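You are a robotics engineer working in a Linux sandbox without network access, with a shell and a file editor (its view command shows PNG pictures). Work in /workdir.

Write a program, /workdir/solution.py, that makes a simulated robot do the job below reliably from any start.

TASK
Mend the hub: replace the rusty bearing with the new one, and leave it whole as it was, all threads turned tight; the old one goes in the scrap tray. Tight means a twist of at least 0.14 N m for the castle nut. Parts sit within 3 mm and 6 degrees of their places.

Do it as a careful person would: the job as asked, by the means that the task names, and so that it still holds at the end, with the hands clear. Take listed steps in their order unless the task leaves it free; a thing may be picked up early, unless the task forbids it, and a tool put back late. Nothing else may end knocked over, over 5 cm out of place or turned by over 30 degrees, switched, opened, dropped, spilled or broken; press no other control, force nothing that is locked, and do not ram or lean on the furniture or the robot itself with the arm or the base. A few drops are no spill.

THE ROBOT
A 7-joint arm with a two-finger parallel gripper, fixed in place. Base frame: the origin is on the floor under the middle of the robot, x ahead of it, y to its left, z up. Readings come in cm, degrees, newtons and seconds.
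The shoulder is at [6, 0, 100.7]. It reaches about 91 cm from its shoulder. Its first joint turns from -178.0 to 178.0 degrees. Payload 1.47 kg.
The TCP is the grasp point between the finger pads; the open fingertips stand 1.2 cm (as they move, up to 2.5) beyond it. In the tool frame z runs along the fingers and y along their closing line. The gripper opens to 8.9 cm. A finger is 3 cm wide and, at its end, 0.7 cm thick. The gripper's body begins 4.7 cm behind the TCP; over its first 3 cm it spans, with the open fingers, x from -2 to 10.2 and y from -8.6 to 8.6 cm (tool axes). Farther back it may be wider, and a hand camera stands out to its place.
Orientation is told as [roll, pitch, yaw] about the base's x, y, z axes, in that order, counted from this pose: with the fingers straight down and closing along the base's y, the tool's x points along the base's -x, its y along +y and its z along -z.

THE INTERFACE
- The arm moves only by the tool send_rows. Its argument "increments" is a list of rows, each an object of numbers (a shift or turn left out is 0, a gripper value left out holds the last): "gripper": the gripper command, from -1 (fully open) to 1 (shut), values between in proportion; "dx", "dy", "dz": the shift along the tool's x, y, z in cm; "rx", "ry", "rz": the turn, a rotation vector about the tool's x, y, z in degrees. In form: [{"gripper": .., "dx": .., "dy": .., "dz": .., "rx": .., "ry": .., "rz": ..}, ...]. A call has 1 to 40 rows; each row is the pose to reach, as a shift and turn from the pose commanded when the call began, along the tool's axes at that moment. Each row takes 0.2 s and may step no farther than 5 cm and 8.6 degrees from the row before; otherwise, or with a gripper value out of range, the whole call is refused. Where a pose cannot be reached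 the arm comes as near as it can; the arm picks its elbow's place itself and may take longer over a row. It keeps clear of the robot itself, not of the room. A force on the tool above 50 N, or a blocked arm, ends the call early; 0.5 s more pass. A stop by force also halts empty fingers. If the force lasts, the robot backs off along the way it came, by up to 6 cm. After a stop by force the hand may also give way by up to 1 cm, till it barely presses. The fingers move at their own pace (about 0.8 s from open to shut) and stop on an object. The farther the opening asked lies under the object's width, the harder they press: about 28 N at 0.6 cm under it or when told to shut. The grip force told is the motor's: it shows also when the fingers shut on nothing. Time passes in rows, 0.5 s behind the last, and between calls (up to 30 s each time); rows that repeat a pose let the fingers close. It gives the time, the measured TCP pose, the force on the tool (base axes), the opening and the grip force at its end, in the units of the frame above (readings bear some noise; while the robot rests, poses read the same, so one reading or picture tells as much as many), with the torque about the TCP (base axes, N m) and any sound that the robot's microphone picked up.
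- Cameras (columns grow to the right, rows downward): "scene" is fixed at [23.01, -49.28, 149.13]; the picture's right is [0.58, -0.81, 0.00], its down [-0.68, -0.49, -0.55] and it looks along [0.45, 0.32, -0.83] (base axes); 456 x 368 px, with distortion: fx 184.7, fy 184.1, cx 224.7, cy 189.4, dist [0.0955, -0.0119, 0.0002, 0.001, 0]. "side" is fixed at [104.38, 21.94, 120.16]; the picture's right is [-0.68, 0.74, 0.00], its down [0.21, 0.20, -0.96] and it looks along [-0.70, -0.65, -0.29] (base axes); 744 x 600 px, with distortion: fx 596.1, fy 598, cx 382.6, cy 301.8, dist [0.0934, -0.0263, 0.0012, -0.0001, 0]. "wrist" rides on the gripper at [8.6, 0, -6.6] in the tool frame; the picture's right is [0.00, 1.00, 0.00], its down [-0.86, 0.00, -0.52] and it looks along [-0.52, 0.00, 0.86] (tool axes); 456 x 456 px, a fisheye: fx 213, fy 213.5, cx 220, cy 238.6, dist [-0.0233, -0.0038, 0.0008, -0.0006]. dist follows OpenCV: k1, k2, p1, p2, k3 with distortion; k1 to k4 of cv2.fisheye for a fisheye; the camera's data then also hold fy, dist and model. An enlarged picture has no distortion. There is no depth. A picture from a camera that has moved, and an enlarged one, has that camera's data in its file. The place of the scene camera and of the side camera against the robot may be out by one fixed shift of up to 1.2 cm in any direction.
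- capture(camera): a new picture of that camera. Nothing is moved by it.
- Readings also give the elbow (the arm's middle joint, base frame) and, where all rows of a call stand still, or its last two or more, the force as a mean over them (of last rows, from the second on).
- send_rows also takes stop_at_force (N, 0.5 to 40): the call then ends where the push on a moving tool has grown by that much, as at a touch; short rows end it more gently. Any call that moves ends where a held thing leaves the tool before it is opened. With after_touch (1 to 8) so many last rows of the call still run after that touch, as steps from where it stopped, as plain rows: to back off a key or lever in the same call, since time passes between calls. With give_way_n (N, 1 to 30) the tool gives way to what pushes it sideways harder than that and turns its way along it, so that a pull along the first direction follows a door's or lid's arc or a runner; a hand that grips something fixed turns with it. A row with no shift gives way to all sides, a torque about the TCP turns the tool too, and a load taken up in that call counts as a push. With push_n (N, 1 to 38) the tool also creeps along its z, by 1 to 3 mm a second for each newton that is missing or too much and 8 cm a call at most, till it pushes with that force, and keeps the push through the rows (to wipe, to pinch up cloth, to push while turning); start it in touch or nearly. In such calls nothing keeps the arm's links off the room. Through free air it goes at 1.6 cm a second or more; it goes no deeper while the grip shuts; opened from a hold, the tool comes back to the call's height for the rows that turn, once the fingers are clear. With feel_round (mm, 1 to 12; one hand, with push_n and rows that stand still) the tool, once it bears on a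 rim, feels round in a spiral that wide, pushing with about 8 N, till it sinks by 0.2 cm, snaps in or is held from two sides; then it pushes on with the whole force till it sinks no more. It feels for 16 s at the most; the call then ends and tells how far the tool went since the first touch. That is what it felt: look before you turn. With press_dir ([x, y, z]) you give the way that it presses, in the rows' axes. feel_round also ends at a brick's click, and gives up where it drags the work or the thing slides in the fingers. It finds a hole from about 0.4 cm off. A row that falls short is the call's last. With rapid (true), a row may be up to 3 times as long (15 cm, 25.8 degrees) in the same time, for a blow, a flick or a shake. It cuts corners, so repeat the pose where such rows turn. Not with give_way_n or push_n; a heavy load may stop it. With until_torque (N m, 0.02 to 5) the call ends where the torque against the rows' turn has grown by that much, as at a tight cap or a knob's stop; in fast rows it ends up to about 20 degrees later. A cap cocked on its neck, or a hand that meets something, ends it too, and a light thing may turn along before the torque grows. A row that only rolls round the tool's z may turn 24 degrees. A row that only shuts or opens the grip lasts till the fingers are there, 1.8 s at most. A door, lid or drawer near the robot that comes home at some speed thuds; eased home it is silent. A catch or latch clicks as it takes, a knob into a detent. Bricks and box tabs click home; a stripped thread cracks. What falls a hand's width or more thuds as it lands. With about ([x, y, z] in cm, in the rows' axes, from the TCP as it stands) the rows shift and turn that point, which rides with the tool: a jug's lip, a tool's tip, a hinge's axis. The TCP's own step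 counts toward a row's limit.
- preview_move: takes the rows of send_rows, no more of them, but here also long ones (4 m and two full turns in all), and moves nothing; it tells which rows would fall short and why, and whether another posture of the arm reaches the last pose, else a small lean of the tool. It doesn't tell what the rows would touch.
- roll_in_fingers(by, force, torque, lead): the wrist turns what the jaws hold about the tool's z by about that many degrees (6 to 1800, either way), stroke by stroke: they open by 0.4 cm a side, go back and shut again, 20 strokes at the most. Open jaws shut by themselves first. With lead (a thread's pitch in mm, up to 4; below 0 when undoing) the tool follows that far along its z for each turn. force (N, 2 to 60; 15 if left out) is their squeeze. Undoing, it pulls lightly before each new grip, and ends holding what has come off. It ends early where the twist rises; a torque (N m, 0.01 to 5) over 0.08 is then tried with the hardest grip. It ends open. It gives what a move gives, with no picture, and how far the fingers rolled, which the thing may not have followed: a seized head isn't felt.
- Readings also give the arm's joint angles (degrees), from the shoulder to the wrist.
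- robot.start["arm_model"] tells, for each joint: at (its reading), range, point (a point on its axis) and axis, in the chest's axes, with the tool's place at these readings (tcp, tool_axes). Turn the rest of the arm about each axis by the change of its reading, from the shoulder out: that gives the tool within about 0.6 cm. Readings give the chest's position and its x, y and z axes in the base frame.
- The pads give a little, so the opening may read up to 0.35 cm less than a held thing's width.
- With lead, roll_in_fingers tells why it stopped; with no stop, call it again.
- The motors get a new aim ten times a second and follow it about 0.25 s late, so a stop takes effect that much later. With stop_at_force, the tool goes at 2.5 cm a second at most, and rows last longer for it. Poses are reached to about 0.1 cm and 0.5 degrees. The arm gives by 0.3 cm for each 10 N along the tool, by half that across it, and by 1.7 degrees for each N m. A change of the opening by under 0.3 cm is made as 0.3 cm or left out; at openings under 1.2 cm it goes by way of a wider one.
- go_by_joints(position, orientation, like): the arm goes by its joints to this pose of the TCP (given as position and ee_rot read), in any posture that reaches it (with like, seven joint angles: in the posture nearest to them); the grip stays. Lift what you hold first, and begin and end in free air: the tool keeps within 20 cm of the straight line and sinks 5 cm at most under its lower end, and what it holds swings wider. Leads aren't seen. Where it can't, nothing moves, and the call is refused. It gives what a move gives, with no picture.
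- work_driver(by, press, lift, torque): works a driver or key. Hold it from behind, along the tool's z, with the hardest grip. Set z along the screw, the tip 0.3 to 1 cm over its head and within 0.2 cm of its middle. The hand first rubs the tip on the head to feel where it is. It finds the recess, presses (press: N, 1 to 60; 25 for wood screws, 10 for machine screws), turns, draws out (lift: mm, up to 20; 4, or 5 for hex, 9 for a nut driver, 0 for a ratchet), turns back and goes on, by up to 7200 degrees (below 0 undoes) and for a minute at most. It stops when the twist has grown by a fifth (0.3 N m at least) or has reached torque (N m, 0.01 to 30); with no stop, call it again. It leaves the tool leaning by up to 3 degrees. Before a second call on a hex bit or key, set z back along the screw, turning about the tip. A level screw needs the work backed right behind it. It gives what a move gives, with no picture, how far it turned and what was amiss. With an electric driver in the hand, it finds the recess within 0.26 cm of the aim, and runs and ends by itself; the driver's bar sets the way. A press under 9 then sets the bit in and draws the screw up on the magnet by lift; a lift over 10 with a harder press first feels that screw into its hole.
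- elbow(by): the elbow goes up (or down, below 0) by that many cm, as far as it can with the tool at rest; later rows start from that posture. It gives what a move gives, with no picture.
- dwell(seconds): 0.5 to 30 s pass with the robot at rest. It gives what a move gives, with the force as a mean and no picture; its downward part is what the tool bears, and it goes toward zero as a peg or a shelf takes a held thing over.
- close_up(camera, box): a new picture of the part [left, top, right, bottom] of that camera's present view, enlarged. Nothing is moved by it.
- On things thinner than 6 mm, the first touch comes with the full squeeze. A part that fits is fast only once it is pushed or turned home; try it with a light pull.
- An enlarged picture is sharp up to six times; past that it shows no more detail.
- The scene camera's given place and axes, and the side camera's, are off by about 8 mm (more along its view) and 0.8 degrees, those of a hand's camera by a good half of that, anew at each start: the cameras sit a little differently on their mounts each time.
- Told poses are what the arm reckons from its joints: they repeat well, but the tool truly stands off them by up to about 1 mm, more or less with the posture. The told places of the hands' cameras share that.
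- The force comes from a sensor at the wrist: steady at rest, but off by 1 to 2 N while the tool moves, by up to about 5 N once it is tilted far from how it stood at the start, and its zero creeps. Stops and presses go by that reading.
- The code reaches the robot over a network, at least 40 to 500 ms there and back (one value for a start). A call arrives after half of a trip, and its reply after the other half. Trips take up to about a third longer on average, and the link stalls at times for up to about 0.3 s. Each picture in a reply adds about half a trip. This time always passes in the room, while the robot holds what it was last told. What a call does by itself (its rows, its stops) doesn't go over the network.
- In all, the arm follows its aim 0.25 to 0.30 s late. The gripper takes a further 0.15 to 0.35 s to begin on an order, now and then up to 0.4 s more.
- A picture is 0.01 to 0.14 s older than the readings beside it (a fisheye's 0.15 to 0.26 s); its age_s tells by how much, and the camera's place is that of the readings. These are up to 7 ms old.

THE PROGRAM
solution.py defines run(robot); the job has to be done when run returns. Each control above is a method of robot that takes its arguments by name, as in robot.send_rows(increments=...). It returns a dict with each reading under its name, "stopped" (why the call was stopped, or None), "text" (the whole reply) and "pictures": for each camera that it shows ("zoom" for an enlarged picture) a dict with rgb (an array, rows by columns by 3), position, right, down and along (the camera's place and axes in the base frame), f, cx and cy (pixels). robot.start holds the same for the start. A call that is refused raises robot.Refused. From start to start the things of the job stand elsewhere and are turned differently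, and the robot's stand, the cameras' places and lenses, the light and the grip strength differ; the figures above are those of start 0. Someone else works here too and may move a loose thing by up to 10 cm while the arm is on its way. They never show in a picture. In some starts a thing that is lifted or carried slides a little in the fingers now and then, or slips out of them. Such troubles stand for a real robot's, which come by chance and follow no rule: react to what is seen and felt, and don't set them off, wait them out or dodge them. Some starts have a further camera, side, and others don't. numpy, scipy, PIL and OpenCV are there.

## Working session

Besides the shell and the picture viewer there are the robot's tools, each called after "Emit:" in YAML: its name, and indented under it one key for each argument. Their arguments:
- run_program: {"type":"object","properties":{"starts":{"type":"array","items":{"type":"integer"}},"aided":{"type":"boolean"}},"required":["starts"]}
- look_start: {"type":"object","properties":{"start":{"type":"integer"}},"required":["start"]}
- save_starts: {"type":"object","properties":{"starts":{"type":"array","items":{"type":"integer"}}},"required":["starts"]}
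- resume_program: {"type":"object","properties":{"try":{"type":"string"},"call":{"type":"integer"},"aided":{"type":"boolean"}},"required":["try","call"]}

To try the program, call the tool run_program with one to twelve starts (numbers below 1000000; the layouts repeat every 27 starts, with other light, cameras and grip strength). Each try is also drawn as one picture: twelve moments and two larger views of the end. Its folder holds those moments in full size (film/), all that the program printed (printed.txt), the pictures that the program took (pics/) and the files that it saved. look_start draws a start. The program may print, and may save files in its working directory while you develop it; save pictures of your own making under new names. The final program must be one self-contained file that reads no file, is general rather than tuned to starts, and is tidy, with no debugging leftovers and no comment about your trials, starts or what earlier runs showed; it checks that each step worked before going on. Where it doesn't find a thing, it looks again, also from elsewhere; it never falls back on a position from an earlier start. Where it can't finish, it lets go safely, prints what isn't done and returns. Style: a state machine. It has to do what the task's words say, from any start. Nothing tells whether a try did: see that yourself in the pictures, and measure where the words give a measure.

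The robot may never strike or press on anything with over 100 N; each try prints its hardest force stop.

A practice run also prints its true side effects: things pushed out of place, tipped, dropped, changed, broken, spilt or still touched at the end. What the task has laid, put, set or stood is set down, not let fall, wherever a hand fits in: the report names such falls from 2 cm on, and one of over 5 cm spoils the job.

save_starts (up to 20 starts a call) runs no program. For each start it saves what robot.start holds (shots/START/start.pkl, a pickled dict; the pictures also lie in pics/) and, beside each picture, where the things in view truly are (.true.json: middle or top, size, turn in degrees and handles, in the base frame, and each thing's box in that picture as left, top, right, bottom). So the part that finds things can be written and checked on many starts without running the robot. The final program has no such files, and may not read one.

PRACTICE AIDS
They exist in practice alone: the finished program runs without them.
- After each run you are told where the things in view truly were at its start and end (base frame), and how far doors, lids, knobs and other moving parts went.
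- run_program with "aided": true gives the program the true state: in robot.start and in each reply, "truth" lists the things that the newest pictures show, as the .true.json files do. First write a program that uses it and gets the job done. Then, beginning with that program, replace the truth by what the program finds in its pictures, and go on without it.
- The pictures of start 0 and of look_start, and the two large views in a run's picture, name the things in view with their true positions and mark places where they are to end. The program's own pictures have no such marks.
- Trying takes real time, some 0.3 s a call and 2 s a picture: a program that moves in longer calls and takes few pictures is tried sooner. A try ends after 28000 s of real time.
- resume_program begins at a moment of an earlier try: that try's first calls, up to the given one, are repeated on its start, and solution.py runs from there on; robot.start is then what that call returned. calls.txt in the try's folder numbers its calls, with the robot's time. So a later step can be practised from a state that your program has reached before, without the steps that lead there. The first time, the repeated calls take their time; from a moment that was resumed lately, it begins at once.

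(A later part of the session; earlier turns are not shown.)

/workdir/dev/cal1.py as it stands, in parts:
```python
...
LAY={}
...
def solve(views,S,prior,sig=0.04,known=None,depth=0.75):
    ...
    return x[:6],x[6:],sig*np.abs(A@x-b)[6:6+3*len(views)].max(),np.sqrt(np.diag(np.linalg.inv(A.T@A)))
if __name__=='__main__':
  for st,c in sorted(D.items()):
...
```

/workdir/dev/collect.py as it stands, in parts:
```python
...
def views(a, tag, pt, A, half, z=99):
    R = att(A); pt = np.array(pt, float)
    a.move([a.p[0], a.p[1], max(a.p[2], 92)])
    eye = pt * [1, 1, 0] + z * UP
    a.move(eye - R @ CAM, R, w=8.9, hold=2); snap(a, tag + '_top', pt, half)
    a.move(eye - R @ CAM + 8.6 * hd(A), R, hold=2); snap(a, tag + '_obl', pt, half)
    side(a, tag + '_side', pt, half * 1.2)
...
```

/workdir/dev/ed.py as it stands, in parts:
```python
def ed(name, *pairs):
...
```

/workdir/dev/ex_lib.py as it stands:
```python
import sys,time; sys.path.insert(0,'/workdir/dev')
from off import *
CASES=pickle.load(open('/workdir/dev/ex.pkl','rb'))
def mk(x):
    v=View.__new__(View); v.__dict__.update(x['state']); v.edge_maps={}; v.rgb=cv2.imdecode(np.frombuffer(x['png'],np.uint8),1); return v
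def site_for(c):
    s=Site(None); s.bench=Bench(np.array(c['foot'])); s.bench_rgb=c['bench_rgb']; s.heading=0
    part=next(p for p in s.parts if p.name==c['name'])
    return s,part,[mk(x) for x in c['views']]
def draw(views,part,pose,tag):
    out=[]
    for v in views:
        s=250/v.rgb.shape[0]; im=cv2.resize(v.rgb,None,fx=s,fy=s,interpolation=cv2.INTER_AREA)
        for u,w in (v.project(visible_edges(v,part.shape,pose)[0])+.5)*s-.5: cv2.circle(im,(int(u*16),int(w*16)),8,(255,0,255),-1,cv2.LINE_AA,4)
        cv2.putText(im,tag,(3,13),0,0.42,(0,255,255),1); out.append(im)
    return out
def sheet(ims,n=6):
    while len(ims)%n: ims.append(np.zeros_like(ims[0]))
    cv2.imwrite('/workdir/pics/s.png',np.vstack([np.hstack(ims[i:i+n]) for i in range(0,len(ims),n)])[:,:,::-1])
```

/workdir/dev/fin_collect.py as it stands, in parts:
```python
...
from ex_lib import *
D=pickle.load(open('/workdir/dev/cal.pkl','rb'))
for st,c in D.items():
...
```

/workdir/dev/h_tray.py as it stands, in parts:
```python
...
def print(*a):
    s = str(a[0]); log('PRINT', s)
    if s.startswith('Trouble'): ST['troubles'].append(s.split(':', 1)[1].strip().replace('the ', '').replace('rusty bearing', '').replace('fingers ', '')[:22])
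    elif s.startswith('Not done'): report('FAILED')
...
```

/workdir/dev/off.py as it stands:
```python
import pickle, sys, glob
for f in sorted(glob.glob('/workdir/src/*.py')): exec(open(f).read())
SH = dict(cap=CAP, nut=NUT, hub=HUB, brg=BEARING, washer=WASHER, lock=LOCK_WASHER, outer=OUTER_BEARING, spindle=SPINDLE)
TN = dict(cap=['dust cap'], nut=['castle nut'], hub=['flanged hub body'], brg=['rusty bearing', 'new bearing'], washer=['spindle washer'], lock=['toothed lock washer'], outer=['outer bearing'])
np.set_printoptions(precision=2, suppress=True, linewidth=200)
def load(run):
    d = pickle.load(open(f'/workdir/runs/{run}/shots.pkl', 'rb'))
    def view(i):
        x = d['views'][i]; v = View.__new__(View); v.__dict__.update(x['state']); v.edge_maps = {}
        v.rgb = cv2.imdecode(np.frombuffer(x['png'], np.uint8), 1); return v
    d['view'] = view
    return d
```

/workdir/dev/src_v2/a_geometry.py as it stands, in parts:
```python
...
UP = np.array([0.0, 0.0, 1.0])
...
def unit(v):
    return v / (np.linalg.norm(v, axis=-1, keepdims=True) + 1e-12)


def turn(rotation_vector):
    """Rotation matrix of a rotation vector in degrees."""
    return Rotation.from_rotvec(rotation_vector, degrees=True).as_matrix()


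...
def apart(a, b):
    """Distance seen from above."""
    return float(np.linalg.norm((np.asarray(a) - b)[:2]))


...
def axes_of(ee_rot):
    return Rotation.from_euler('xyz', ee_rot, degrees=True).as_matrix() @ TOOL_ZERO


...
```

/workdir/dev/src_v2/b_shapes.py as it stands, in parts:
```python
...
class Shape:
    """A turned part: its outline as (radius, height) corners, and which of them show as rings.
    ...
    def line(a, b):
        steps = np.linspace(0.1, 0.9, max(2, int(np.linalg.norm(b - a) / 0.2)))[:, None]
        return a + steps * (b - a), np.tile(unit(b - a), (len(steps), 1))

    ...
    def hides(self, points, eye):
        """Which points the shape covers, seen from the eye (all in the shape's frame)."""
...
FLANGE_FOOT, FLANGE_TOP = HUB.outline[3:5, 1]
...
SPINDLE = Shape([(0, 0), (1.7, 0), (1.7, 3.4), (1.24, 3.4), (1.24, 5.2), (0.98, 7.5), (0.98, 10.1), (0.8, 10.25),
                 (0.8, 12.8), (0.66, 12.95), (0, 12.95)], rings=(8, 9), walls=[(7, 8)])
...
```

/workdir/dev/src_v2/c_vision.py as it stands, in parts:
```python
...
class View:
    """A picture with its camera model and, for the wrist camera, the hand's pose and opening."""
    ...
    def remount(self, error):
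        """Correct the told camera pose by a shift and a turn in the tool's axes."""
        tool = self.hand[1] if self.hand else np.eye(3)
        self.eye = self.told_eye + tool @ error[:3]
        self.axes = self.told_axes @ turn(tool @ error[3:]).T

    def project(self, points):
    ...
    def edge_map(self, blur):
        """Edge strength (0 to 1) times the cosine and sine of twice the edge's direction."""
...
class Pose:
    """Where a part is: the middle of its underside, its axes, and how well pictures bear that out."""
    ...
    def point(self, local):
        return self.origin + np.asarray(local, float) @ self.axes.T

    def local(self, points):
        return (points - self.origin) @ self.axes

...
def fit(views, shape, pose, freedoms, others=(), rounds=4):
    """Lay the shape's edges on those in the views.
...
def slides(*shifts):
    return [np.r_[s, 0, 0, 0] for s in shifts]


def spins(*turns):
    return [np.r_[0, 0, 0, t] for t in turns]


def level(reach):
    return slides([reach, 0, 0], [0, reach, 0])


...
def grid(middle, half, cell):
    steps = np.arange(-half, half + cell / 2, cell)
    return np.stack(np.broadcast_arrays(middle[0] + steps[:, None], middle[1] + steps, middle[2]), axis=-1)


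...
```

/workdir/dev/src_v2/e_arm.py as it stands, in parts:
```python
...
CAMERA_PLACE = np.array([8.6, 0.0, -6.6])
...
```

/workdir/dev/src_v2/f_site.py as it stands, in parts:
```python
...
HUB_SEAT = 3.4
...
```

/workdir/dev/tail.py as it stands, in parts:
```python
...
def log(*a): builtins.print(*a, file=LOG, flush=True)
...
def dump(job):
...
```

View /workdir/pics/s.png

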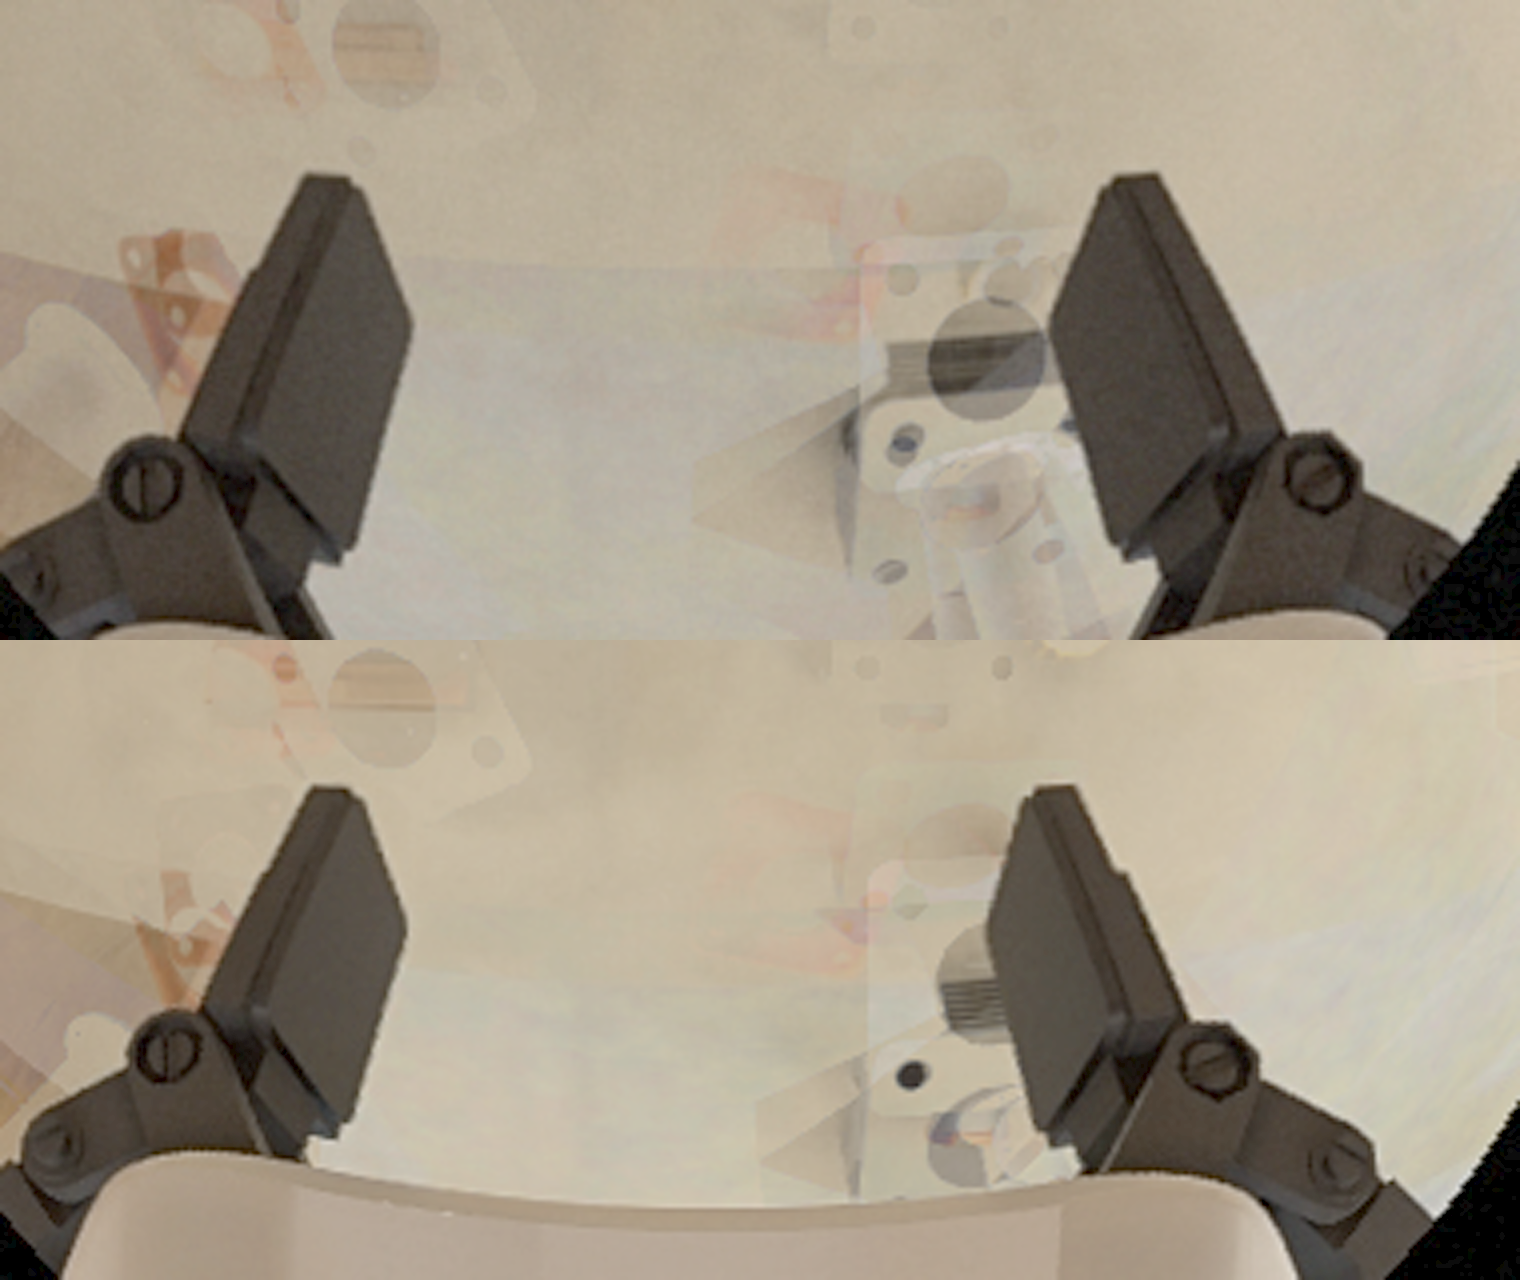

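```bash
cd /workdir; cat > dev/fing3.py <<'E'
import sys,copy; sys.path.insert(0,'/workdir/dev')
from ex_lib import *
from scipy.optimize import minimize
D=pickle.load(open('/workdir/dev/cal.pkl','rb'))
class Wire(Shape):
    def __init__(self, lines):
        self.points, self.directions = map(np.vstack, zip(*(self.line(np.array(a), np.array(b)) for a, b in lines)))
    def edges(self, eye): return self.points, self.directions
def fingers(p):
    yi,xb,zp,yo,zt=p
    L=[((-xb,yi,-2.4),(-xb,yi,zp)),((-xb,yi,zp),(xb,yi,zp)),((1.5,4.6,zt),(1.5,yo,zt)),((1.5,yo,zt),(1.5,yo,-0.3))]
    return L+[tuple((x,-y,z) for x,y,z in l) for l in L]
V={}
for st,c in D.items():
    vs=[mk(x) for x in c['wide']]
    v=vs[0]; v.rgb=np.median([u.rgb for u in vs],0).astype(np.uint8)
    frame=Pose(*v.hand[:2]); 
    from cal1 import solve
    cv=[mk(x) for x in c['views']]
    for u in cv: u.remount(np.zeros(6))
    S=[x['fits'][1][1]+x['fits'][1][2]@(FLANGE_TOP*UP) for x in c['views']]
    e=solve(cv,S,[0.5]*6)[0]; v.remount(e); v.hand_=v.hand; v.hand=None
    V[st]=(v,frame,e,cv,S)
def score(v,frame,W):
    P,Dd=frame.point(W.points),W.directions@frame.axes.T
    px=v.project(P); al=unit(v.project(P+0.01*Dd)-px)
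    n=np.column_stack([al[:,1]**2-al[:,0]**2,-2*al[:,0]*al[:,1]])
    return (cv2.remap(v.edge_map(1),px[None].astype(np.float32),None,cv2.INTER_LINEAR)[0]*n).sum(1).mean()
if __name__=='__main__':
    p=np.array([4.44,1.4,1.1,5.14,1.2])
    for it in range(2):
      for k in (1,2,3,4):
        c=p[k]+np.arange(-0.3,0.31,0.02); s=[]
        for x in c:
            q=p.copy(); q[k]=x; W=Wire(fingers(q)); s.append(np.mean([score(v,f,W) for st,(v,f,*_) in V.items() if st!=149]))
        p[k]=c[np.argmax(s)]
      print(p,max(s))
    W=Wire(fingers(p)); R=[]
    for st,(v,f,e,*_) in sorted(V.items()):
        r=fit([v],W,f,slides(*(1.0*f.axes.T))+spins(*(1.5*f.axes.T)),rounds=5)
        d=f.local(r.origin); R.append(d)
        print(st,'%.2f'%r.score,d,Rotation.from_matrix(f.axes.T@r.axes).as_rotvec(degrees=True),e)
    R=np.array(R)[:-1]; print(R.mean(0),R.std(0))
E
python dev/fing3.py
```

```text
[4.44 1.42 1.12 5.18 1.12] 0.7084141231504418
[4.44 1.42 1.12 5.16 1.12] 0.7088158662717317
0 0.80 [-0.01 -0.02  0.01] [ 0.02 -0.    0.  ] [ 0.02  0.69  0.16 -0.38  0.37  0.13]
1 0.79 [ 0.03 -0.05 -0.04] [-0.08  0.1  -0.23] [-0.48  0.29  0.01  0.61  0.17 -0.15]
3 0.82 [-0.14 -0.04  0.05] [-0.44  0.29 -0.39] [-0.06  0.03  0.01 -0.39  0.2  -0.48]
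4 0.77 [-0.05  0.11 -0.08] [ 0.18  0.49 -0.1 ] [-0.04  0.13  0.    0.3  -0.22  0.13]
5 0.77 [-0.02 -0.1   0.01] [-0.37 -0.   -0.49] [ 0.29 -0.26  0.63 -0.06 -0.05 -0.15]
6 0.78 [-0.08 -0.08 -0.06] [-0.41  0.26 -0.31] [-0.17 -0.53 -0.36  0.05  0.5   0.09]
7 0.80 [ 0.12  0.07 -0.02] [ 0.34 -0.41  0.21] [-0.44 -0.07  0.92  0.1   0.02 -0.01]
8 0.76 [-0.03 -0.08 -0.02] [-0.46  0.31 -0.59] [ 0.    0.41 -0.6   0.21  0.14 -0.3 ]
9 0.80 [ 0.05 -0.02 -0.04] [-0.02 -0.33 -0.17] [-0.23 -0.27  0.29 -0.01  0.02  0.15]
10 0.77 [ 0.02 -0.01 -0.02] [ 0.05 -0.07  0.  ] [ 0.34 -0.13 -0.46 -0.37 -0.03  0.28]
11 0.79 [ 0.02 -0.06  0.05] [-0.08  0.19 -0.2 ] [-0.02  0.24  0.73 -0.38  0.04  0.2 ]
12 0.75 [-0.01 -0.11 -0.03] [-0.6   0.01 -0.57] [-0.1   0.24 -0.45 -0.37 -0.02  0.21]
13 0.79 [-0.04 -0.08  0.04] [ 0.38 -0.06  0.44] [ 0.04  0.1   0.24 -0.13  0.46 -0.38]
14 0.82 [-0.07  0.02  0.08] [ 0.08  0.21 -0.07] [-1.13 -0.09  0.67 -0.16  0.13  0.3 ]
15 0.76 [-0.01 -0.09 -0.  ] [ 0.09 -0.45  0.16] [ 0.41  0.16  0.42 -0.21  0.05  0.2 ]
16 0.82 [ 0.08 -0.15  0.1 ] [ 0.01  1.56 -0.34] [-0.33 -0.23  0.45 -0.15 -0.12 -0.83]
17 0.74 [-0.06  0.06 -0.02] [ 0.17  0.18 -0.04] [-0.12  0.16  0.07 -0.02  0.08 -0.01]
18 0.78 [-0.03  0.06  0.01] [-0.   -0.33  0.15] [ 0.18  0.32 -0.03  0.17  0.05 -0.54]
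19 0.80 [-0.   -0.06  0.02] [-0.05  0.07 -0.13] [ 0.12 -0.05 -0.66 -0.09  0.37  0.33]
20 0.80 [0.13 0.03 0.08] [-0.2   0.17 -0.36] [ 0.16 -0.16 -0.63 -0.24 -0.18 -0.07]
21 0.78 [ 0.1  -0.03  0.04] [0.36 0.21 0.3 ] [-0.11 -0.12 -0.69 -0.01 -0.12 -0.35]
22 0.77 [ 0.04  0.03 -0.04] [ 0.   -0.33 -0.09] [ 0.01  0.52 -0.29  0.06  0.18  0.37]
23 0.79 [-0.15 -0.04  0.14] [-0.18  0.27 -0.27] [-0.07  0.17 -0.19  0.28 -0.24  0.48]
24 0.81 [-0.15 -0.01  0.03] [-0.38  0.49 -0.27] [-1.12 -0.03  0.78  0.28  0.37  0.14]
25 0.75 [0.04 0.14 0.05] [-0.02 -0.26 -0.43] [ 0.02  0.58 -0.97  0.12 -0.36  0.04]
26 0.73 [ 0.07  0.04 -0.06] [ 0.11 -0.54  0.03] [ 0.08  0.15 -0.37  0.1   0.34  0.02]
27 0.81 [-0.02 -0.01  0.04] [ 0.17 -0.13  0.18] [ 0.17 -0.08  0.09  0.33  0.41 -0.21]
28 0.81 [0.12 0.02 0.07] [0.28 0.12 0.15] [-0.4  -0.14  0.54  0.26  0.04  0.18]
30 0.82 [-0.02  0.07 -0.08] [ 0.11  0.49 -0.07] [-0.07 -0.17 -0.09 -0.06  0.36 -0.27]
32 0.75 [ 0.02 -0.13 -0.03] [-0.6  -0.44 -0.73] [ 0.07  0.15 -0.1  -0.25  0.09 -0.08]
34 0.79 [ 0.04 -0.02 -0.03] [ 0.12  0.16 -0.07] [-0.47  0.    0.17 -0.33 -0.27  0.03]
41 0.74 [ 0.13 -0.22 -0.09] [-1.27  0.9  -1.45] [ 0.37  0.59 -0.48 -0.24  0.28 -0.03]
53 0.78 [-0.06 -0.03  0.  ] [ 0.17  0.13 -0.15] [-0.11  0.36  0.06  0.02 -0.05 -0.11]
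101 0.79 [ 0.03 -0.02  0.  ] [ 0.01  0.06 -0.09] [ 0.13  0.03  0.44 -0.07  0.09 -0.24]
102 0.78 [ 0.05  0.08 -0.03] [ 0.18 -0.45  0.18] [ 0.12  0.15 -0.18  0.24  0.27  0.06]
103 0.78 [ 0.07  0.02 -0.03] [ 0.54 -0.1   0.37] [-0.22 -0.28 -0.58  0.    0.2  -0.4 ]
108 0.82 [ 0.02 -0.03  0.05] [ 0.25 -0.18  0.18] [ 0.47  0.39 -0.43 -0.08  0.34 -0.28]
109 0.78 [ 0.01 -0.05  0.01] [ 0.43 -0.27  0.46] [ 0.08 -0.08 -0.62 -0.46  0.35  0.27]
111 0.81 [ 0.06 -0.   -0.03] [0.12 0.12 0.03] [-1.14  0.02  0.68  0.24  0.54  0.49]
112 0.76 [ 0.04 -0.04 -0.01] [-0.18 -0.02 -0.23] [ 0.09 -0.27  0.2  -0.24  0.26 -0.29]
113 0.82 [ 0.1   0.07 -0.  ] [-0.05 -0.44 -0.18] [-0.53 -0.07  0.79 -0.42  0.3  -0.1 ]
114 0.74 [-0.09 -0.08 -0.  ] [-0.61  0.09 -0.52] [-0.28 -0.24  0.01  0.3   0.03  0.01]
115 0.78 [-0.04 -0.07  0.03] [-0.32 -0.06 -0.26] [-0.15 -0.17 -0.75  0.27  0.11 -0.41]
116 0.80 [-0.03 -0.08  0.02] [-0.66  0.26 -0.57] [ 0.09  0.04 -0.28  0.58 -0.05 -0.48]
117 0.77 [-0.01 -0.06 -0.02] [-0.13 -0.01 -0.3 ] [ 0.04  0.13 -0.07  0.17 -0.01 -0.2 ]
118 0.76 [ 0.04 -0.11 -0.08] [-0.75 -0.41 -0.69] [-0.26  0.29  0.57  0.03 -0.12 -0.05]
119 0.82 [-0.03 -0.01 -0.02] [ 0.08  0.   -0.02] [-0.15 -0.61 -0.09  0.08  0.34 -0.02]
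120 0.81 [-0.03 -0.02  0.02] [-0.01  0.08 -0.2 ] [-0.24 -0.35  0.11 -0.16  0.35  0.47]
121 0.78 [ 0.03 -0.04 -0.04] [-0.06  0.03 -0.03] [ 0.32  0.44 -0.4  -0.59  0.42  0.05]
122 0.75 [-0.04 -0.    0.04] [ 0.01  0.07 -0.19] [ 0.16  0.8  -0.31 -0.26 -0.1  -0.22]
123 0.80 [ 0.    0.01 -0.03] [ 0.08 -0.01 -0.02] [-0.82 -0.33  0.07 -0.01  0.06 -0.26]
132 0.81 [ 0.01 -0.06 -0.  ] [ 0.2  -0.25  0.21] [ 0.11 -0.1  -0.26 -0.13  0.2   0.28]
135 0.81 [-0.08  0.08 -0.01] [ 0.54 -0.25  0.47] [-0.59 -0.02  0.13  0.1  -0.07 -0.1 ]
149 0.74 [-0.32 -0.72 -0.09] [-1.14 -0.09 -0.01] [-0.45 -0.27 -0.07 -1.49  0.7  -0.59]
[ 0.   -0.02  0.  ] [0.07 0.07 0.05]
```

```bash
cd /workdir; cat > dev/fing4.py <<'E'
import sys,re; sys.path.insert(0,'/workdir/dev')
from fing3 import *
from cal1 import LAY
from scipy.optimize import least_squares
W=Wire(fingers([4.44,1.42,1.12,5.16,1.12]))
st0=pickle.load(open('/workdir/shots/14/start.pkl','rb')); M=st0['arm_model']
def FK(q):
    link=Pose(st0['chest position'])
    for a,at,p,ax in zip(q,M['at'],M['point'],M['axis']):
        s=turn((a-at)*unit(np.array(ax))); link=Pose(link.point(p-s@p),link.axes@s)
    return Pose(link.point(M['tcp']),link.axes@np.transpose(M['tool_axes']))
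for st in map(int,sys.argv[1:]):
    v,f,e,cv,S=V[st]
    PJ=[(np.array(eval(m[1])),np.array(eval(m[2]))) for m in re.finditer(r' p (\[.*?\]).*? j (\[.*?\])',open(f'/workdir/runs/{D[st]["run"]}/log.txt').read())]
    v.remount(np.zeros(6)); 
    r=fit([v],W,f,slides(*(1.5*f.axes.T))+spins(*(1.5*f.axes.T)),rounds=5)
    # seen pose of fingers with told camera -> true camera in tool frame
    X=Pose(f.local(r.origin),f.axes.T@r.axes)
    print(st,'fingers seen at',X.origin,Rotation.from_matrix(X.axes).as_rotvec(degrees=True),r.score)
    T=np.array([*LAY[st%27][:2],74+HUB_SEAT+FLANGE_TOP]); obs=[]
    for u,s in zip(cv,S):
        q=min(PJ,key=lambda pj:np.linalg.norm(pj[0]-u.hand[0]))[1]
        loc=X.local(Pose(*u.hand[:2]).local(s)); obs.append((q,loc,Pose(*u.hand[:2])))
        print('   err with finger mount',Pose(*u.hand[:2]).point(loc)-T,'q',q)
    def res(x):
        out=[x[:7]/1.0,x[7:]/0.3]
        for q,loc,h in obs:
            a,b=FK(q),FK(q+x[:7]); out.append((h.point(a.local(b.point(turn(x[7:])@loc)))-T)/0.04)
        return np.concatenate(out)
    z=least_squares(res,np.zeros(10)); print('   dq',z.x,'max res',np.abs(z.fun[10:]).max()*0.04)
E
python dev/fing4.py 149 3 16 114 14
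```

```text
149 fingers seen at [ 0.08 -0.8  -0.15] [-1.3   0.67 -1.23] 0.7428956627845764
   err with finger mount [ 0.03  1.18 -0.41] q [-76.1 -32.8  56.9 118.4  20.9  63.2  18.9]
   err with finger mount [ 0.43  1.17 -0.48] q [-76.4 -44.3  72.7 146.   27.6  12.8  25. ]
   err with finger mount [-0.43  0.5  -0.43] q [-54.8   1.6  19.  112.2  19.3  56.3 -65.2]
   err with finger mount [ 0.01  0.49 -0.29] q [-34.9  10.   20.4 115.8 -34.2  32.9  55. ]
   err with finger mount [-0.24  0.52 -0.3 ] q [-38.2  29.6  26.8  77.6 -13.3  76.   33.8]
   err with finger mount [ 0.15  0.42 -0.23] q [ -2.9  51.2   9.4  35.  -26.1 101.6 110. ]
   dq [-0.31 -0.27  0.14  0.37 -0.08 -0.45 -1.   -0.95  0.9  -0.09] max res 0.05352484096869148
3 fingers seen at [-0.09 -0.24  0.  ] [-1.06 -0.35 -1.13] 0.8118677139282227
   err with finger mount [ 0.27 -0.08  0.3 ] q [ -2.1 -26.1 -27.9 126.3 -19.7  58.8  23.3]
   err with finger mount [0.47 0.15 0.21] q [-36.3 -20.3 -10.2 149.9 -72.2   1.4  69.1]
   err with finger mount [-0.15  0.08 -0.  ] q [ 60.8 -44.9 -96.   93.2 -28.3  71.3 -54.7]
   err with finger mount [ 0.28 -0.11  0.17] q [  80.8  -14.3 -118.   120.5  -34.4   25.9   31.4]
   err with finger mount [ 0.07 -0.3   0.16] q [ 103.   -37.7 -124.4   77.8  -30.6   80.4   23. ]
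   err with finger mount [ 0.06 -0.55  0.54] q [ 129.5  -30.  -136.    78.6  -39.9   84.5  106.2]
   dq [-0.06 -0.06  0.08  0.13  0.21 -0.1  -1.04 -0.91 -0.48 -0.09] max res 0.07464270587492194
16 fingers seen at [ 0.43 -0.09 -0.35] [-0.41 -0.9  -0.21] 0.815499484539032
   err with finger mount [ 0.43 -0.27  0.64] q [  5.9 -23.3 -28.2 123.1 -21.8  60.3  31.7]
   err with finger mount [ 0.51 -0.    0.46] q [-20.5 -20.1 -14.4 146.4 -76.6  12.5  79.8]
   err with finger mount [0.37 0.03 0.43] q [ 63.5 -40.5 -96.4  95.6 -24.9  68.3 -51. ]
   err with finger mount [ 0.37 -0.09  0.27] q [  91.6  -14.3 -122.9  117.3  -37.3   29.    39. ]
   err with finger mount [ 0.29 -0.26  0.22] q [ 110.1  -38.3 -126.2   74.5  -30.5   81.5   27.5]
   err with finger mount [ 0.   -0.28  0.38] q [ 141.1  -36.4 -140.3   66.   -41.3   91.   108.4]
   dq [ 0.04  0.02 -0.17  0.09  0.06  0.04 -0.71 -0.22 -0.81 -0.06] max res 0.057322471850980605
114 fingers seen at [ 0.19  0.25 -0.01] [0.02 1.67 0.3 ] 0.7364163398742676
   err with finger mount [-0.79 -0.39 -0.51] q [-16.1 -34.8  51.  122.   17.   64.6  28.1]
   err with finger mount [-0.51 -0.43 -0.54] q [-13.8 -41.9  61.6 149.2  -4.3  18.4  55.9]
   err with finger mount [-0.07 -0.77 -0.38] q [ 31.5  -8.7 -16.5 123.2  15.6  52.8 -58. ]
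   err with finger mount [-0.33 -0.36 -0.24] q [ 30.2   3.5   5.8 122.4 -33.   33.8  60.1]
   err with finger mount [-0.41 -0.32 -0.24] q [24.8 19.2  7.7 89.9 -2.9 71.2 32.8]
   err with finger mount [-0.31  0.25 -0.44] q [ 51.3  41.4  -1.6  51.3 -17.3  96.1 114.6]
   dq [ 0.03 -0.03  0.1   0.07  0.09 -0.12  0.45  0.55  1.5   0.04] max res 0.08208320124903423
14 fingers seen at [ 1.05  0.17 -0.62] [0.69 1.01 0.59] 0.8143583536148071
   err with finger mount [-0.43  0.38 -0.36] q [  6.4 -15.  -11.2 117.2 -17.5  62.7  45.9]
   err with finger mount [-0.49  0.15 -0.34] q [ -7.6 -15.7   0.2 140.4 -68.5  30.   91.8]
   err with finger mount [-0.29 -0.17 -0.13] q [  69.   -13.8 -100.5  108.9    3.1   56.4  -54.9]
   err with finger mount [-0.28  0.14 -0.09] q [ 115.2  -15.  -128.4  113.   -43.9   37.6   58.7]
   err with finger mount [-0.2   0.25 -0.12] q [ 126.8  -37.5 -129.2   73.4  -28.5   81.7   40. ]
   err with finger mount [ 0.12  0.49 -0.27] q [ 173.8  -59.  -149.3   20.8  -46.   109.9  108.6]
   dq [-0.05 -0.03  0.01  0.05 -0.02 -0.02  0.77  0.41  1.    0.07] max res 0.07461173454593961
```

```bash
cd /workdir; cat > dev/fing5.py <<'E'
import sys,re; sys.path.insert(0,'/workdir/dev')
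from fing3 import *
from cal1 import LAY
W=Wire(fingers([4.44,1.42,1.12,5.16,1.12]))
out={}
for st in sorted(D):
    v,f,e,cv,S=V[st]
    PJ=[(np.array(eval(m[1])),axes_of(eval(m[2])),np.array(eval(m[3]))) for m in re.finditer(r' p (\[.*?\]) r (\[.*?\]).*? j (\[.*?\])',open(f'/workdir/runs/{D[st]["run"]}/log.txt').read())]
    def q_of(u):
        c=min(PJ,key=lambda pj:np.linalg.norm(pj[0]-u.hand[0])+5*np.abs(pj[1]-u.hand[1]).max()); return c[2]
    v.remount(np.zeros(6))
    r=fit([v],W,f,slides(*(1.5*f.axes.T))+spins(*(1.0*f.axes.T)),rounds=5)
    X=Pose(f.local(r.origin),f.axes.T@r.axes)
    cal=[(q_of(u),Pose(*u.hand[:2]).origin,u.hand[1],Pose(*u.hand[:2]).local(s)) for u,s in zip(cv,S)]
    d=load(D[st]['run']); test=[]
    for i,x in enumerate(d['views']):
        if x['tag']=='find_hub': continue
        fs=[f_ for f_ in x['fits'] if f_[0]=='spindle' and f_[3]>0.35]
        if not fs: continue
        u=View.__new__(View); u.__dict__.update(x['state'])
        tip=fs[0][1]+SPINDLE.height*UP
        told=u.told_eye+((tip-u.eye)@u.axes.T)@u.told_axes
        test.append((q_of(u),u.hand[0],u.hand[1],Pose(*u.hand[:2]).local(told),x['tag']))
    out[st]=dict(X=(X.origin,X.axes,r.score),cal=cal,test=test,T=np.array([*LAY[st%27][:2],74+HUB_SEAT+FLANGE_TOP]))
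    print(st,len(test),end='; ',flush=True)
pickle.dump(out,open('/workdir/dev/cal2.pkl','wb'))
E
python dev/fing5.py
cat > dev/fing6.py <<'E'
import sys; sys.path.insert(0,'/workdir/dev')
from off import *
C=pickle.load(open('/workdir/dev/cal2.pkl','rb'))
st0=pickle.load(open('/workdir/shots/14/start.pkl','rb')); M=st0['arm_model']
def FK(q):
    link=Pose(st0['chest position'])
    for a,at,p,ax in zip(q,M['at'],M['point'],M['axis']):
        s=turn((a-at)*unit(np.array(ax))); link=Pose(link.point(p-s@p),link.axes@s)
    return Pose(link.point(M['tcp']),link.axes@np.transpose(M['tool_axes']))
def Jq(q,loc):
    a=FK(q).point(loc); return np.array([(FK(q+0.1*d).point(loc)-a)*10 for d in np.eye(7)]).T
def Jm(loc):
    ray=loc-CAMERA_PLACE; return np.hstack([np.eye(3),np.cross(np.eye(3),ray).T*math.pi/180])
def solve(c,fing,sq,sig=0.04,srot=0.4):
    rows=[np.eye(13,16)/np.r_[[0.5]*3,[srot]*3,[sq]*7][:,None]]; b=[np.zeros(13)]
    for q,p,A,loc in c['cal']:
        ray=unit(A@(loc-CAMERA_PLACE)); w=(np.eye(3)-0.75*np.outer(ray,ray))/sig
        rows.append(w@np.hstack([A@Jm(loc),Jq(q,loc),-np.eye(3)])); b.append(-w@(p+A@loc))
    if fing:
        X=Pose(*c['X'][:2]); true=np.array([0,0,0.]); seen=X.point(true)
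        rows.append(np.hstack([Jm(seen),np.zeros((3,10))])/fing); b.append((true-seen)/fing)
    A,b=np.vstack(rows),np.concatenate(b); x=np.linalg.lstsq(A,b,rcond=None)[0]
    return x,np.abs(A@x-b)[13:31].max()*sig
def ev(c,x,apply):
    E=[]
    for q,p,A,loc,tag in c['test']:
        pt=p+A@(loc+Jm(loc)@x[:6])+(Jq(q,loc)@x[6:13] if apply else 0); eye=p+A@(CAMERA_PLACE+x[:3])
        z=x[15]-HUB_SEAT-FLANGE_TOP+SPINDLE.height
        pt=pt+(pt-eye)*(z-pt[2])/(pt-eye)[2]; E.append((pt-x[13:])[:2])
    return np.array(E)
if __name__=='__main__':
  for name,args,apply in (('old',(0,1e-4),0),('fing',(0.03,1e-4),0),('fing+nuis.1',(0.03,0.1),0),('fing+dq.05',(0.03,0.05),1),('fing+dq.1',(0.03,0.1),1),('fing+dq.2',(0.03,0.2),1),('fing+dq.4',(0.03,0.4),1)):
    R={}
    for st,c in C.items():
        x,res=solve(c,*args); E=ev(c,x,apply)
        if len(E)>2: R[st]=(np.linalg.norm(E,axis=1).max(),np.linalg.norm(E-np.median(E,0),axis=1).max(),res,x[15]-c['T'][2])
    A=np.array([r for s,r in R.items() if s!=149]); A[:,3]=abs(A[:,3])
    print('%-12s'%name,'mean',A.mean(0).round(3).tolist(),'max',A.max(0),'149',np.array(R[149]))
E
echo; python dev/fing6.py
```

```text
0 5; 1 5; 3 4; 4 5; 5 5; 6 5; 7 5; 8 4; 9 5; 10 5; 11 8; 12 4; 13 9; 14 37; 15 8; 16 17; 17 5; 18 39; 19 8; 20 5; 21 11; 22 5; 23 5; 24 5; 25 9; 26 8; 27 4; 28 5; 30 4; 32 5; 34 8; 41 12; 53 9; 101 18; 102 18; 103 17; 108 18; 109 17; 111 16; 112 18; 113 18; 114 14; 115 15; 116 17; 117 16; 118 18; 119 15; 120 18; 121 21; 122 16; 123 17; 132 16; 135 15; 149 3; 
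old          mean [0.101, 0.081, 0.029, 0.051] max [0.25 0.2  0.06 0.21] 149 [0.51 0.09 0.11 0.02]
fing         mean [0.101, 0.084, 0.037, 0.051] max [0.23 0.18 0.08 0.2 ] 149 [ 0.11  0.09  0.26 -0.12]
fing+nuis.1  mean [0.11, 0.09, 0.025, 0.035] max [0.23 0.19 0.05 0.14] 149 [ 0.15  0.11  0.06 -0.21]
fing+dq.05   mean [0.092, 0.08, 0.029, 0.04] max [0.23 0.19 0.06 0.18] 149 [ 0.05  0.05  0.12 -0.21]
fing+dq.1    mean [0.09, 0.078, 0.025, 0.035] max [0.24 0.19 0.05 0.14] 149 [ 0.04  0.03  0.06 -0.21]
fing+dq.2    mean [0.097, 0.08, 0.022, 0.045] max [0.25 0.19 0.04 0.12] 149 [ 0.07  0.05  0.03 -0.16]
fing+dq.4    mean [0.106, 0.086, 0.021, 0.063] max [0.26 0.22 0.04 0.2 ] 149 [ 0.09  0.06  0.02 -0.12]
```

```bash
cd /workdir/dev; cat > /tmp/e.py <<'E'
from ed import ed
ed('b_', '''def castle_nut():
''', '''class Wire(Shape):
    """Straight edges that nothing hides."""

    def __init__(self, lines):
        self.points, self.directions = map(np.vstack, zip(*(self.line(a, b) for a, b in lines)))

    def edges(self, eye):
        return self.points, self.directions


def open_fingers():
    """Their outline as the wrist camera sees it, in the tool's axes."""
    pad = [(-1.42, 4.44, -2.4), (-1.42, 4.44, 1.12), (1.42, 4.44, 1.12)]
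    back = [(1.5, 4.6, 1.12), (1.5, 5.16, 1.12), (1.5, 5.16, -0.3)]
    paths = [np.multiply(corners, [1, side, 1]) for corners in (pad, back) for side in (1, -1)]
    return Wire([line for path in paths for line in zip(path, path[1:])])


def castle_nut():
''',
"CAP = Shape([(2.55", "OPEN_FINGERS = open_fingers()\nCAP = Shape([(2.55",
"def fingertip(width):", "FULL_OPENING = 8.9\nCAMERA_PLACE = np.array([8.6, 0.0, -6.6])\n\n\ndef fingertip(width):")
ed('e_', "FULL_OPENING = 8.9\nCAMERA_PLACE = np.array([8.6, 0.0, -6.6])\n", "")
ed('c_', ('def mount_error(', 'def grid('), '''def seen_tcp(view):
    """Where a wide view puts the TCP, in the tool's axes, by the outline of the fully open fingers."""
    frame, view = Pose(*view.hand[:2]), copy.copy(view)
    view.hand = None
    pose = fit([view], OPEN_FINGERS, frame, slides(*1.8 * frame.axes.T) + spins(*0.7 * frame.axes.T), rounds=5)
    return frame.local(pose.origin)


def mount_error(views, sightings, tcp):
    """The wrist camera's mounting error and the place of one fixed point seen in several views.

    The sightings and the TCP are as the camera sees them when taken as told. Also gives the greatest miss in cm.
    """
    def effect(tool, ray):
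        return np.hstack([tool, np.cross(tool.T, ray).T * math.pi / 180])

    rows = [np.eye(6, 9) / 0.45, effect(np.eye(3), tcp - CAMERA_PLACE) @ np.eye(6, 9) / 0.025]
    misses = [np.zeros(6), -tcp / 0.025]
    for view, seen in zip(views, sightings):
        ray = seen - view.eye
        weight = (np.eye(3) - 0.75 * np.outer(unit(ray), unit(ray))) / 0.04
        rows.append(weight @ np.hstack([effect(view.hand[1], ray), -np.eye(3)]))
        misses.append(-weight @ seen)
    rows, misses = np.vstack(rows), np.concatenate(misses)
    solution = np.linalg.lstsq(rows, misses, rcond=None)[0]
    return solution[:6], solution[6:], 0.04 * float(np.abs(rows @ solution - misses)[6:].max())


''')
ed('a_', "import contextlib\n", "import contextlib\nimport copy\n")
ed('f_', '''on its mount from views of the flange from all sides."""
        arm, hub = self.arm, self.hub.pose
''', '''on its mount, from the fingers and from views of the flange all round."""
        arm, hub = self.arm, self.hub.pose
''', '''mount_error(close, sightings)
        if miss > 0.12:''', '''mount_error(close, sightings, np.median([seen_tcp(v) for v in self.views], axis=0))
        if miss > 0.6:''',
'''"""Learn how the wrist camera sits on its mount,''', '''"""Learn how the wrist camera sits on its mount,''')
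E
PYTHONPATH=. python /tmp/e.py; cd ..; grep -n "Learn how" src/f_site.py | awk '{print length}'; cat > dev/fing7.py <<'E'
import sys; sys.path.insert(0,'/workdir/dev')
from ex_lib import *
D=pickle.load(open('/workdir/dev/cal.pkl','rb'))
from cal1 import LAY
for st,c in sorted(D.items()):
    vs=[mk(x) for x in c['wide']]; cv=[mk(x) for x in c['views']]
    for v in vs+cv: v.remount(np.zeros(6))
    t=time.time(); P=np.array([seen_tcp(v) for v in vs]); m=np.median(P,0)
    S=[x['fits'][1][1]+x['fits'][1][2]@(FLANGE_TOP*UP) for x in c['views']]
    e,p,miss=mount_error(cv,S,m)
    print(st,m,'dev',np.sort(np.linalg.norm(P-m,axis=1))[-3:],'miss %.2f'%miss,e,p-[*LAY[st%27][:2],79.6],'%.1fs'%(time.time()-t))
E
python dev/fing7.py
```

```text
120
0 [-0.05 -0.75 -0.26] dev [0.02 0.03 0.04] miss 0.02 [ 0.01  0.73  0.19 -0.32  0.38  0.14] [ 0.09 -0.02  0.08] 0.3s
1 [ 0.47 -0.28 -0.05] dev [0.05 0.05 0.06] miss 0.02 [-0.49  0.33  0.02  0.67  0.18 -0.14] [-0.    0.    0.01] 0.2s
3 [-0.08 -0.18  0.02] dev [0.04 0.04 0.04] miss 0.04 [ 0.07  0.08 -0.01 -0.31 -0.01 -0.46] [-0.11 -0.27  0.08] 0.2s
4 [ 0.02  0.01 -0.04] dev [0.04 0.04 0.06] miss 0.04 [ 0.02  0.03  0.09  0.15 -0.35  0.1 ] [-0.07 -0.03 -0.01] 0.2s
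5 [-0.32  0.12 -0.62] dev [0.02 0.04 0.04] miss 0.04 [ 0.33 -0.14  0.64  0.12 -0.12 -0.12] [-0.05 -0.11  0.04] 0.2s
6 [0.04 0.55 0.22] dev [0.04 0.05 0.08] miss 0.05 [-0.09 -0.53 -0.28  0.04  0.33  0.09] [-0.03 -0.07 -0.03] 0.2s
7 [ 0.55  0.11 -0.95] dev [0.03 0.03 0.05] miss 0.03 [-0.56 -0.1   0.92  0.07  0.2  -0.01] [-0.04 -0.1   0.03] 0.2s
8 [-0.05 -0.51  0.56] dev [0.03 0.03 0.04] miss 0.03 [ 0.04  0.5  -0.57  0.35  0.07 -0.28] [-0.01  0.01 -0.03] 0.2s
9 [ 0.29  0.26 -0.37] dev [0.04 0.04 0.05] miss 0.04 [-0.29 -0.24  0.35  0.03  0.08  0.16] [ 0.03 -0.02  0.03] 0.2s
10 [-0.31  0.14  0.46] dev [0.02 0.03 0.04] miss 0.03 [ 0.31 -0.14 -0.46 -0.39  0.01  0.27] [-0.04 -0.02 -0.02] 0.2s
11 [ 0.   -0.3  -0.71] dev [0.03 0.03 0.05] miss 0.04 [-0.01  0.3   0.7  -0.3   0.03  0.21] [ 0.05  0.11 -0.08] 0.3s
12 [ 0.08 -0.31  0.42] dev [0.03 0.04 0.05] miss 0.03 [-0.07  0.31 -0.41 -0.26 -0.08  0.22] [-0.1  -0.14 -0.19] 0.3s
13 [-0.13 -0.29 -0.28] dev [0.03 0.05 0.05] miss 0.07 [ 0.09  0.23  0.23  0.06  0.39 -0.34] [-0.07  0.11 -0.09] 0.2s
14 [ 1.09  0.13 -0.62] dev [0.03 0.04 0.05] miss 0.04 [-1.1  -0.11  0.62 -0.19  0.12  0.29] [0.04 0.02 0.03] 0.2s
15 [-0.43 -0.22 -0.43] dev [0.03 0.05 0.05] miss 0.03 [ 0.42  0.24  0.42 -0.1   0.03  0.21] [0.01 0.   0.01] 0.2s
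16 [ 0.43 -0.07 -0.36] dev [0.03 0.04 0.05] miss 0.05 [-0.43 -0.05  0.36  0.12  0.08 -0.77] [0.2  0.03 0.13] 0.2s
17 [ 0.1  -0.12 -0.12] dev [0.05 0.06 0.09] miss 0.03 [-0.11  0.11  0.11 -0.1   0.03 -0.02] [-0.13 -0.06 -0.04] 0.2s
18 [-0.18 -0.38  0.05] dev [0.03 0.04 0.07] miss 0.03 [ 0.18  0.31 -0.05  0.15  0.06 -0.54] [ 0.01 -0.07  0.  ] 0.2s
19 [-0.13  0.07  0.6 ] dev [0.02 0.03 0.04] miss 0.02 [ 0.08 -0.03 -0.67 -0.06  0.44  0.33] [0.   0.04 0.03] 0.2s
20 [-0.04  0.15  0.75] dev [0.03 0.05 0.09] miss 0.08 [ 0.05 -0.2  -0.74 -0.3   0.05 -0.08] [-0.1   0.05 -0.13] 0.2s
21 [0.22 0.01 0.74] dev [0.04 0.04 0.08] miss 0.05 [-0.22 -0.05 -0.75  0.09  0.07 -0.33] [0.1  0.04 0.1 ] 0.2s
22 [-0.01 -0.43  0.25] dev [0.05 0.05 0.05] miss 0.02 [-0.02  0.49 -0.29  0.03  0.22  0.36] [-0.06 -0.   -0.01] 0.2s
23 [-0.04 -0.08  0.34] dev [0.02 0.02 0.03] miss 0.04 [ 0.08  0.19 -0.27  0.3  -0.43  0.47] [-0.01  0.03  0.01] 0.2s
24 [ 0.92  0.09 -0.81] dev [0.03 0.03 0.04] miss 0.06 [-0.95 -0.04  0.8   0.26  0.08  0.14] [-0.11 -0.03 -0.06] 0.2s
25 [ 0.05 -0.41  1.07] dev [0.02 0.03 0.04] miss 0.06 [-0.01  0.4  -1.03 -0.14 -0.28 -0.01] [0.02 0.08 0.02] 0.3s
26 [-0.06 -0.09  0.26] dev [0.04 0.04 0.06] miss 0.03 [ 0.01  0.1  -0.33  0.03  0.42  0.01] [ 0.05 -0.1   0.03] 0.2s
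27 [-0.25  0.06 -0.12] dev [0.04 0.04 0.06] miss 0.03 [ 0.21 -0.06  0.07  0.35  0.35 -0.2 ] [ 0.15 -0.06  0.18] 0.3s
28 [ 0.49  0.21 -0.48] dev [0.03 0.04 0.05] miss 0.04 [-0.51 -0.16  0.45  0.22  0.27  0.17] [ 0.05 -0.08  0.02] 0.3s
30 [ 0.01  0.17 -0.03] dev [0.02 0.03 0.03] miss 0.03 [-0.04 -0.23 -0.01 -0.14  0.27 -0.28] [-0.    0.06 -0.  ] 0.2s
32 [-0.06 -0.29  0.07] dev [0.04 0.04 0.04] miss 0.04 [ 0.05  0.26 -0.09 -0.08  0.12 -0.05] [-0.01  0.03 -0.03] 0.2s
34 [ 0.52 -0.08 -0.15] dev [0.04 0.05 0.06] miss 0.02 [-0.49  0.05  0.19 -0.26 -0.25  0.04] [-0.05  0.04  0.03] 0.2s
41 [-0.31 -0.77  0.35] dev [0.02 0.03 0.03] miss 0.05 [ 0.27  0.76 -0.42  0.01  0.42  0.01] [0.05 0.01 0.08] 0.3s
53 [ 0.04 -0.4  -0.05] dev [0.04 0.04 0.05] miss 0.05 [-0.03  0.39  0.08  0.06 -0.19 -0.1 ] [-0.04 -0.05 -0.02] 0.3s
101 [-0.11 -0.09 -0.45] dev [0.04 0.04 0.04] miss 0.02 [ 0.1   0.05  0.43 -0.04  0.15 -0.23] [-0.    0.02  0.01] 0.3s
102 [-0.1  -0.05  0.12] dev [0.04 0.05 0.06] miss 0.03 [ 0.06  0.08 -0.17  0.13  0.36  0.04] [ 0.03  0.   -0.02] 0.2s
103 [0.25 0.19 0.52] dev [0.03 0.06 0.06] miss 0.03 [-0.28 -0.24 -0.56  0.06  0.28 -0.38] [ 0.01  0.04 -0.  ] 0.3s
108 [-0.48 -0.48  0.41] dev [0.03 0.04 0.05] miss 0.02 [ 0.44  0.43 -0.47 -0.02  0.42 -0.27] [ 0.   -0.03 -0.03] 0.3s
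109 [-0.09  0.01  0.58] dev [0.04 0.06 0.06] miss 0.03 [ 0.04 -0.02 -0.64 -0.36  0.42  0.28] [ 0.01  0.   -0.02] 0.3s
111 [ 1.14  0.08 -0.79] dev [0.03 0.06 0.06] miss 0.02 [-1.2   0.    0.7   0.22  0.63  0.47] [-0.04 -0.09  0.05] 0.3s
112 [-0.1   0.17 -0.26] dev [0.03 0.05 0.08] miss 0.03 [ 0.07 -0.24  0.21 -0.19  0.29 -0.27] [ 0.04 -0.03  0.02] 0.2s
113 [ 0.61  0.07 -0.85] dev [0.02 0.03 0.04] miss 0.03 [-0.65 -0.13  0.78 -0.5   0.5  -0.11] [-0.03 -0.    0.02] 0.3s
114 [ 0.2   0.24 -0.03] dev [0.03 0.04 0.08] miss 0.04 [-0.19 -0.2   0.05  0.36 -0.13  0.01] [ 0.06 -0.23  0.  ] 0.3s
115 [0.08 0.08 0.77] dev [0.03 0.03 0.03] miss 0.04 [-0.09 -0.1  -0.77  0.38  0.03 -0.39] [-0.   -0.03  0.08] 0.3s
116 [-0.12 -0.09  0.28] dev [0.04 0.05 0.05] miss 0.03 [ 0.13  0.09 -0.26  0.65 -0.12 -0.46] [ 0.   -0.    0.04] 0.2s
117 [-0.04 -0.18  0.02] dev [0.03 0.04 0.04] miss 0.05 [ 0.04  0.17 -0.02  0.23 -0.03 -0.19] [0.07 0.02 0.13] 0.2s
118 [ 0.29 -0.36 -0.62] dev [0.04 0.04 0.04] miss 0.03 [-0.27  0.36  0.63  0.14 -0.12 -0.04] [-0.03  0.04 -0.02] 0.3s
119 [0.09 0.63 0.01] dev [0.03 0.04 0.05] miss 0.03 [-0.12 -0.62 -0.06  0.06  0.28 -0.02] [ 0.06 -0.03  0.11] 0.3s
120 [ 0.19  0.36 -0.14] dev [0.04 0.05 0.07] miss 0.03 [-0.22 -0.3   0.09 -0.1   0.32  0.47] [-0.05 -0.03 -0.05] 0.3s
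121 [-0.34 -0.59  0.28] dev [0.04 0.05 0.08] miss 0.04 [ 0.29  0.54 -0.36 -0.44  0.45  0.07] [-0.01 -0.05  0.06] 0.3s
122 [-0.18 -0.89  0.34] dev [0.05 0.07 0.1 ] miss 0.03 [ 0.2   0.83 -0.32 -0.22 -0.17 -0.21] [-0.    0.06  0.01] 0.3s
123 [ 0.83  0.29 -0.1 ] dev [0.02 0.03 0.04] miss 0.02 [-0.84 -0.32  0.09 -0.    0.08 -0.25] [-0.02 -0.09 -0.03] 0.3s
132 [-0.11  0.09  0.23] dev [0.03 0.03 0.05] miss 0.04 [ 0.09 -0.06 -0.26 -0.06  0.24  0.28] [-0.02  0.01  0.02] 0.3s
135 [ 0.51  0.09 -0.12] dev [0.03 0.04 0.04] miss 0.05 [-0.49 -0.1   0.15 -0.02 -0.24 -0.12] [-0.08  0.11 -0.13] 0.3s
149 [ 0.07 -0.75 -0.14] dev [0.04 0.04 0.07] miss 0.26 [-0.11  0.59  0.11 -0.21  0.07 -0.39] [-0.06  0.36 -0.14] 0.3s
```

```bash
cd /workdir; cat > dev/ax1.py <<'E'
import sys,re; sys.path.insert(0,'/workdir/dev')
from ex_lib import *
D=pickle.load(open('/workdir/dev/cal.pkl','rb'))
n=0; S=[]
for st,c in sorted(D.items()):
    d=load(c['run'])
    for m in re.finditer(r'fit see_axis spindle s (\S+) \[(.*?)\] moved \[(.*?)\].*#(\d+)',open(f'/workdir/runs/{c["run"]}/log.txt').read()):
        o,mv=np.array(m[2].split(),float),np.array(m[3].split(),float); v=d['view'](int(m[4]))
        a=fit([v],SPINDLE,Pose(o-mv),level(0.2)); b=fit([v],SPINDLE,Pose(o-mv),level(0.6)); n+=1; S.append(a.score)
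        if apart(a.origin,b.origin)>0.05 and b.score>0.9*a.score: print(st,m[4],d['views'][int(m[4])]['tag'],'%.2f %.2f'%(a.score,b.score),a.origin-o+mv,b.origin-o+mv)
print(n,np.percentile(S,[0,2,10,50]))
E
python dev/ax1.py
```

```text
14 70 put_hub_on 0.29 0.33 [-0.1   0.15  0.  ] [-0.03  0.05  0.  ]
149 70 take_nut_off 0.29 0.56 [0.33 0.28 0.  ] [0.28 0.41 0.  ]
149 83 scrap_old_bearing 0.22 0.46 [-0.06 -0.23  0.  ] [ 0.1  -0.43  0.  ]
346 [0.22 0.37 0.42 0.54]
```

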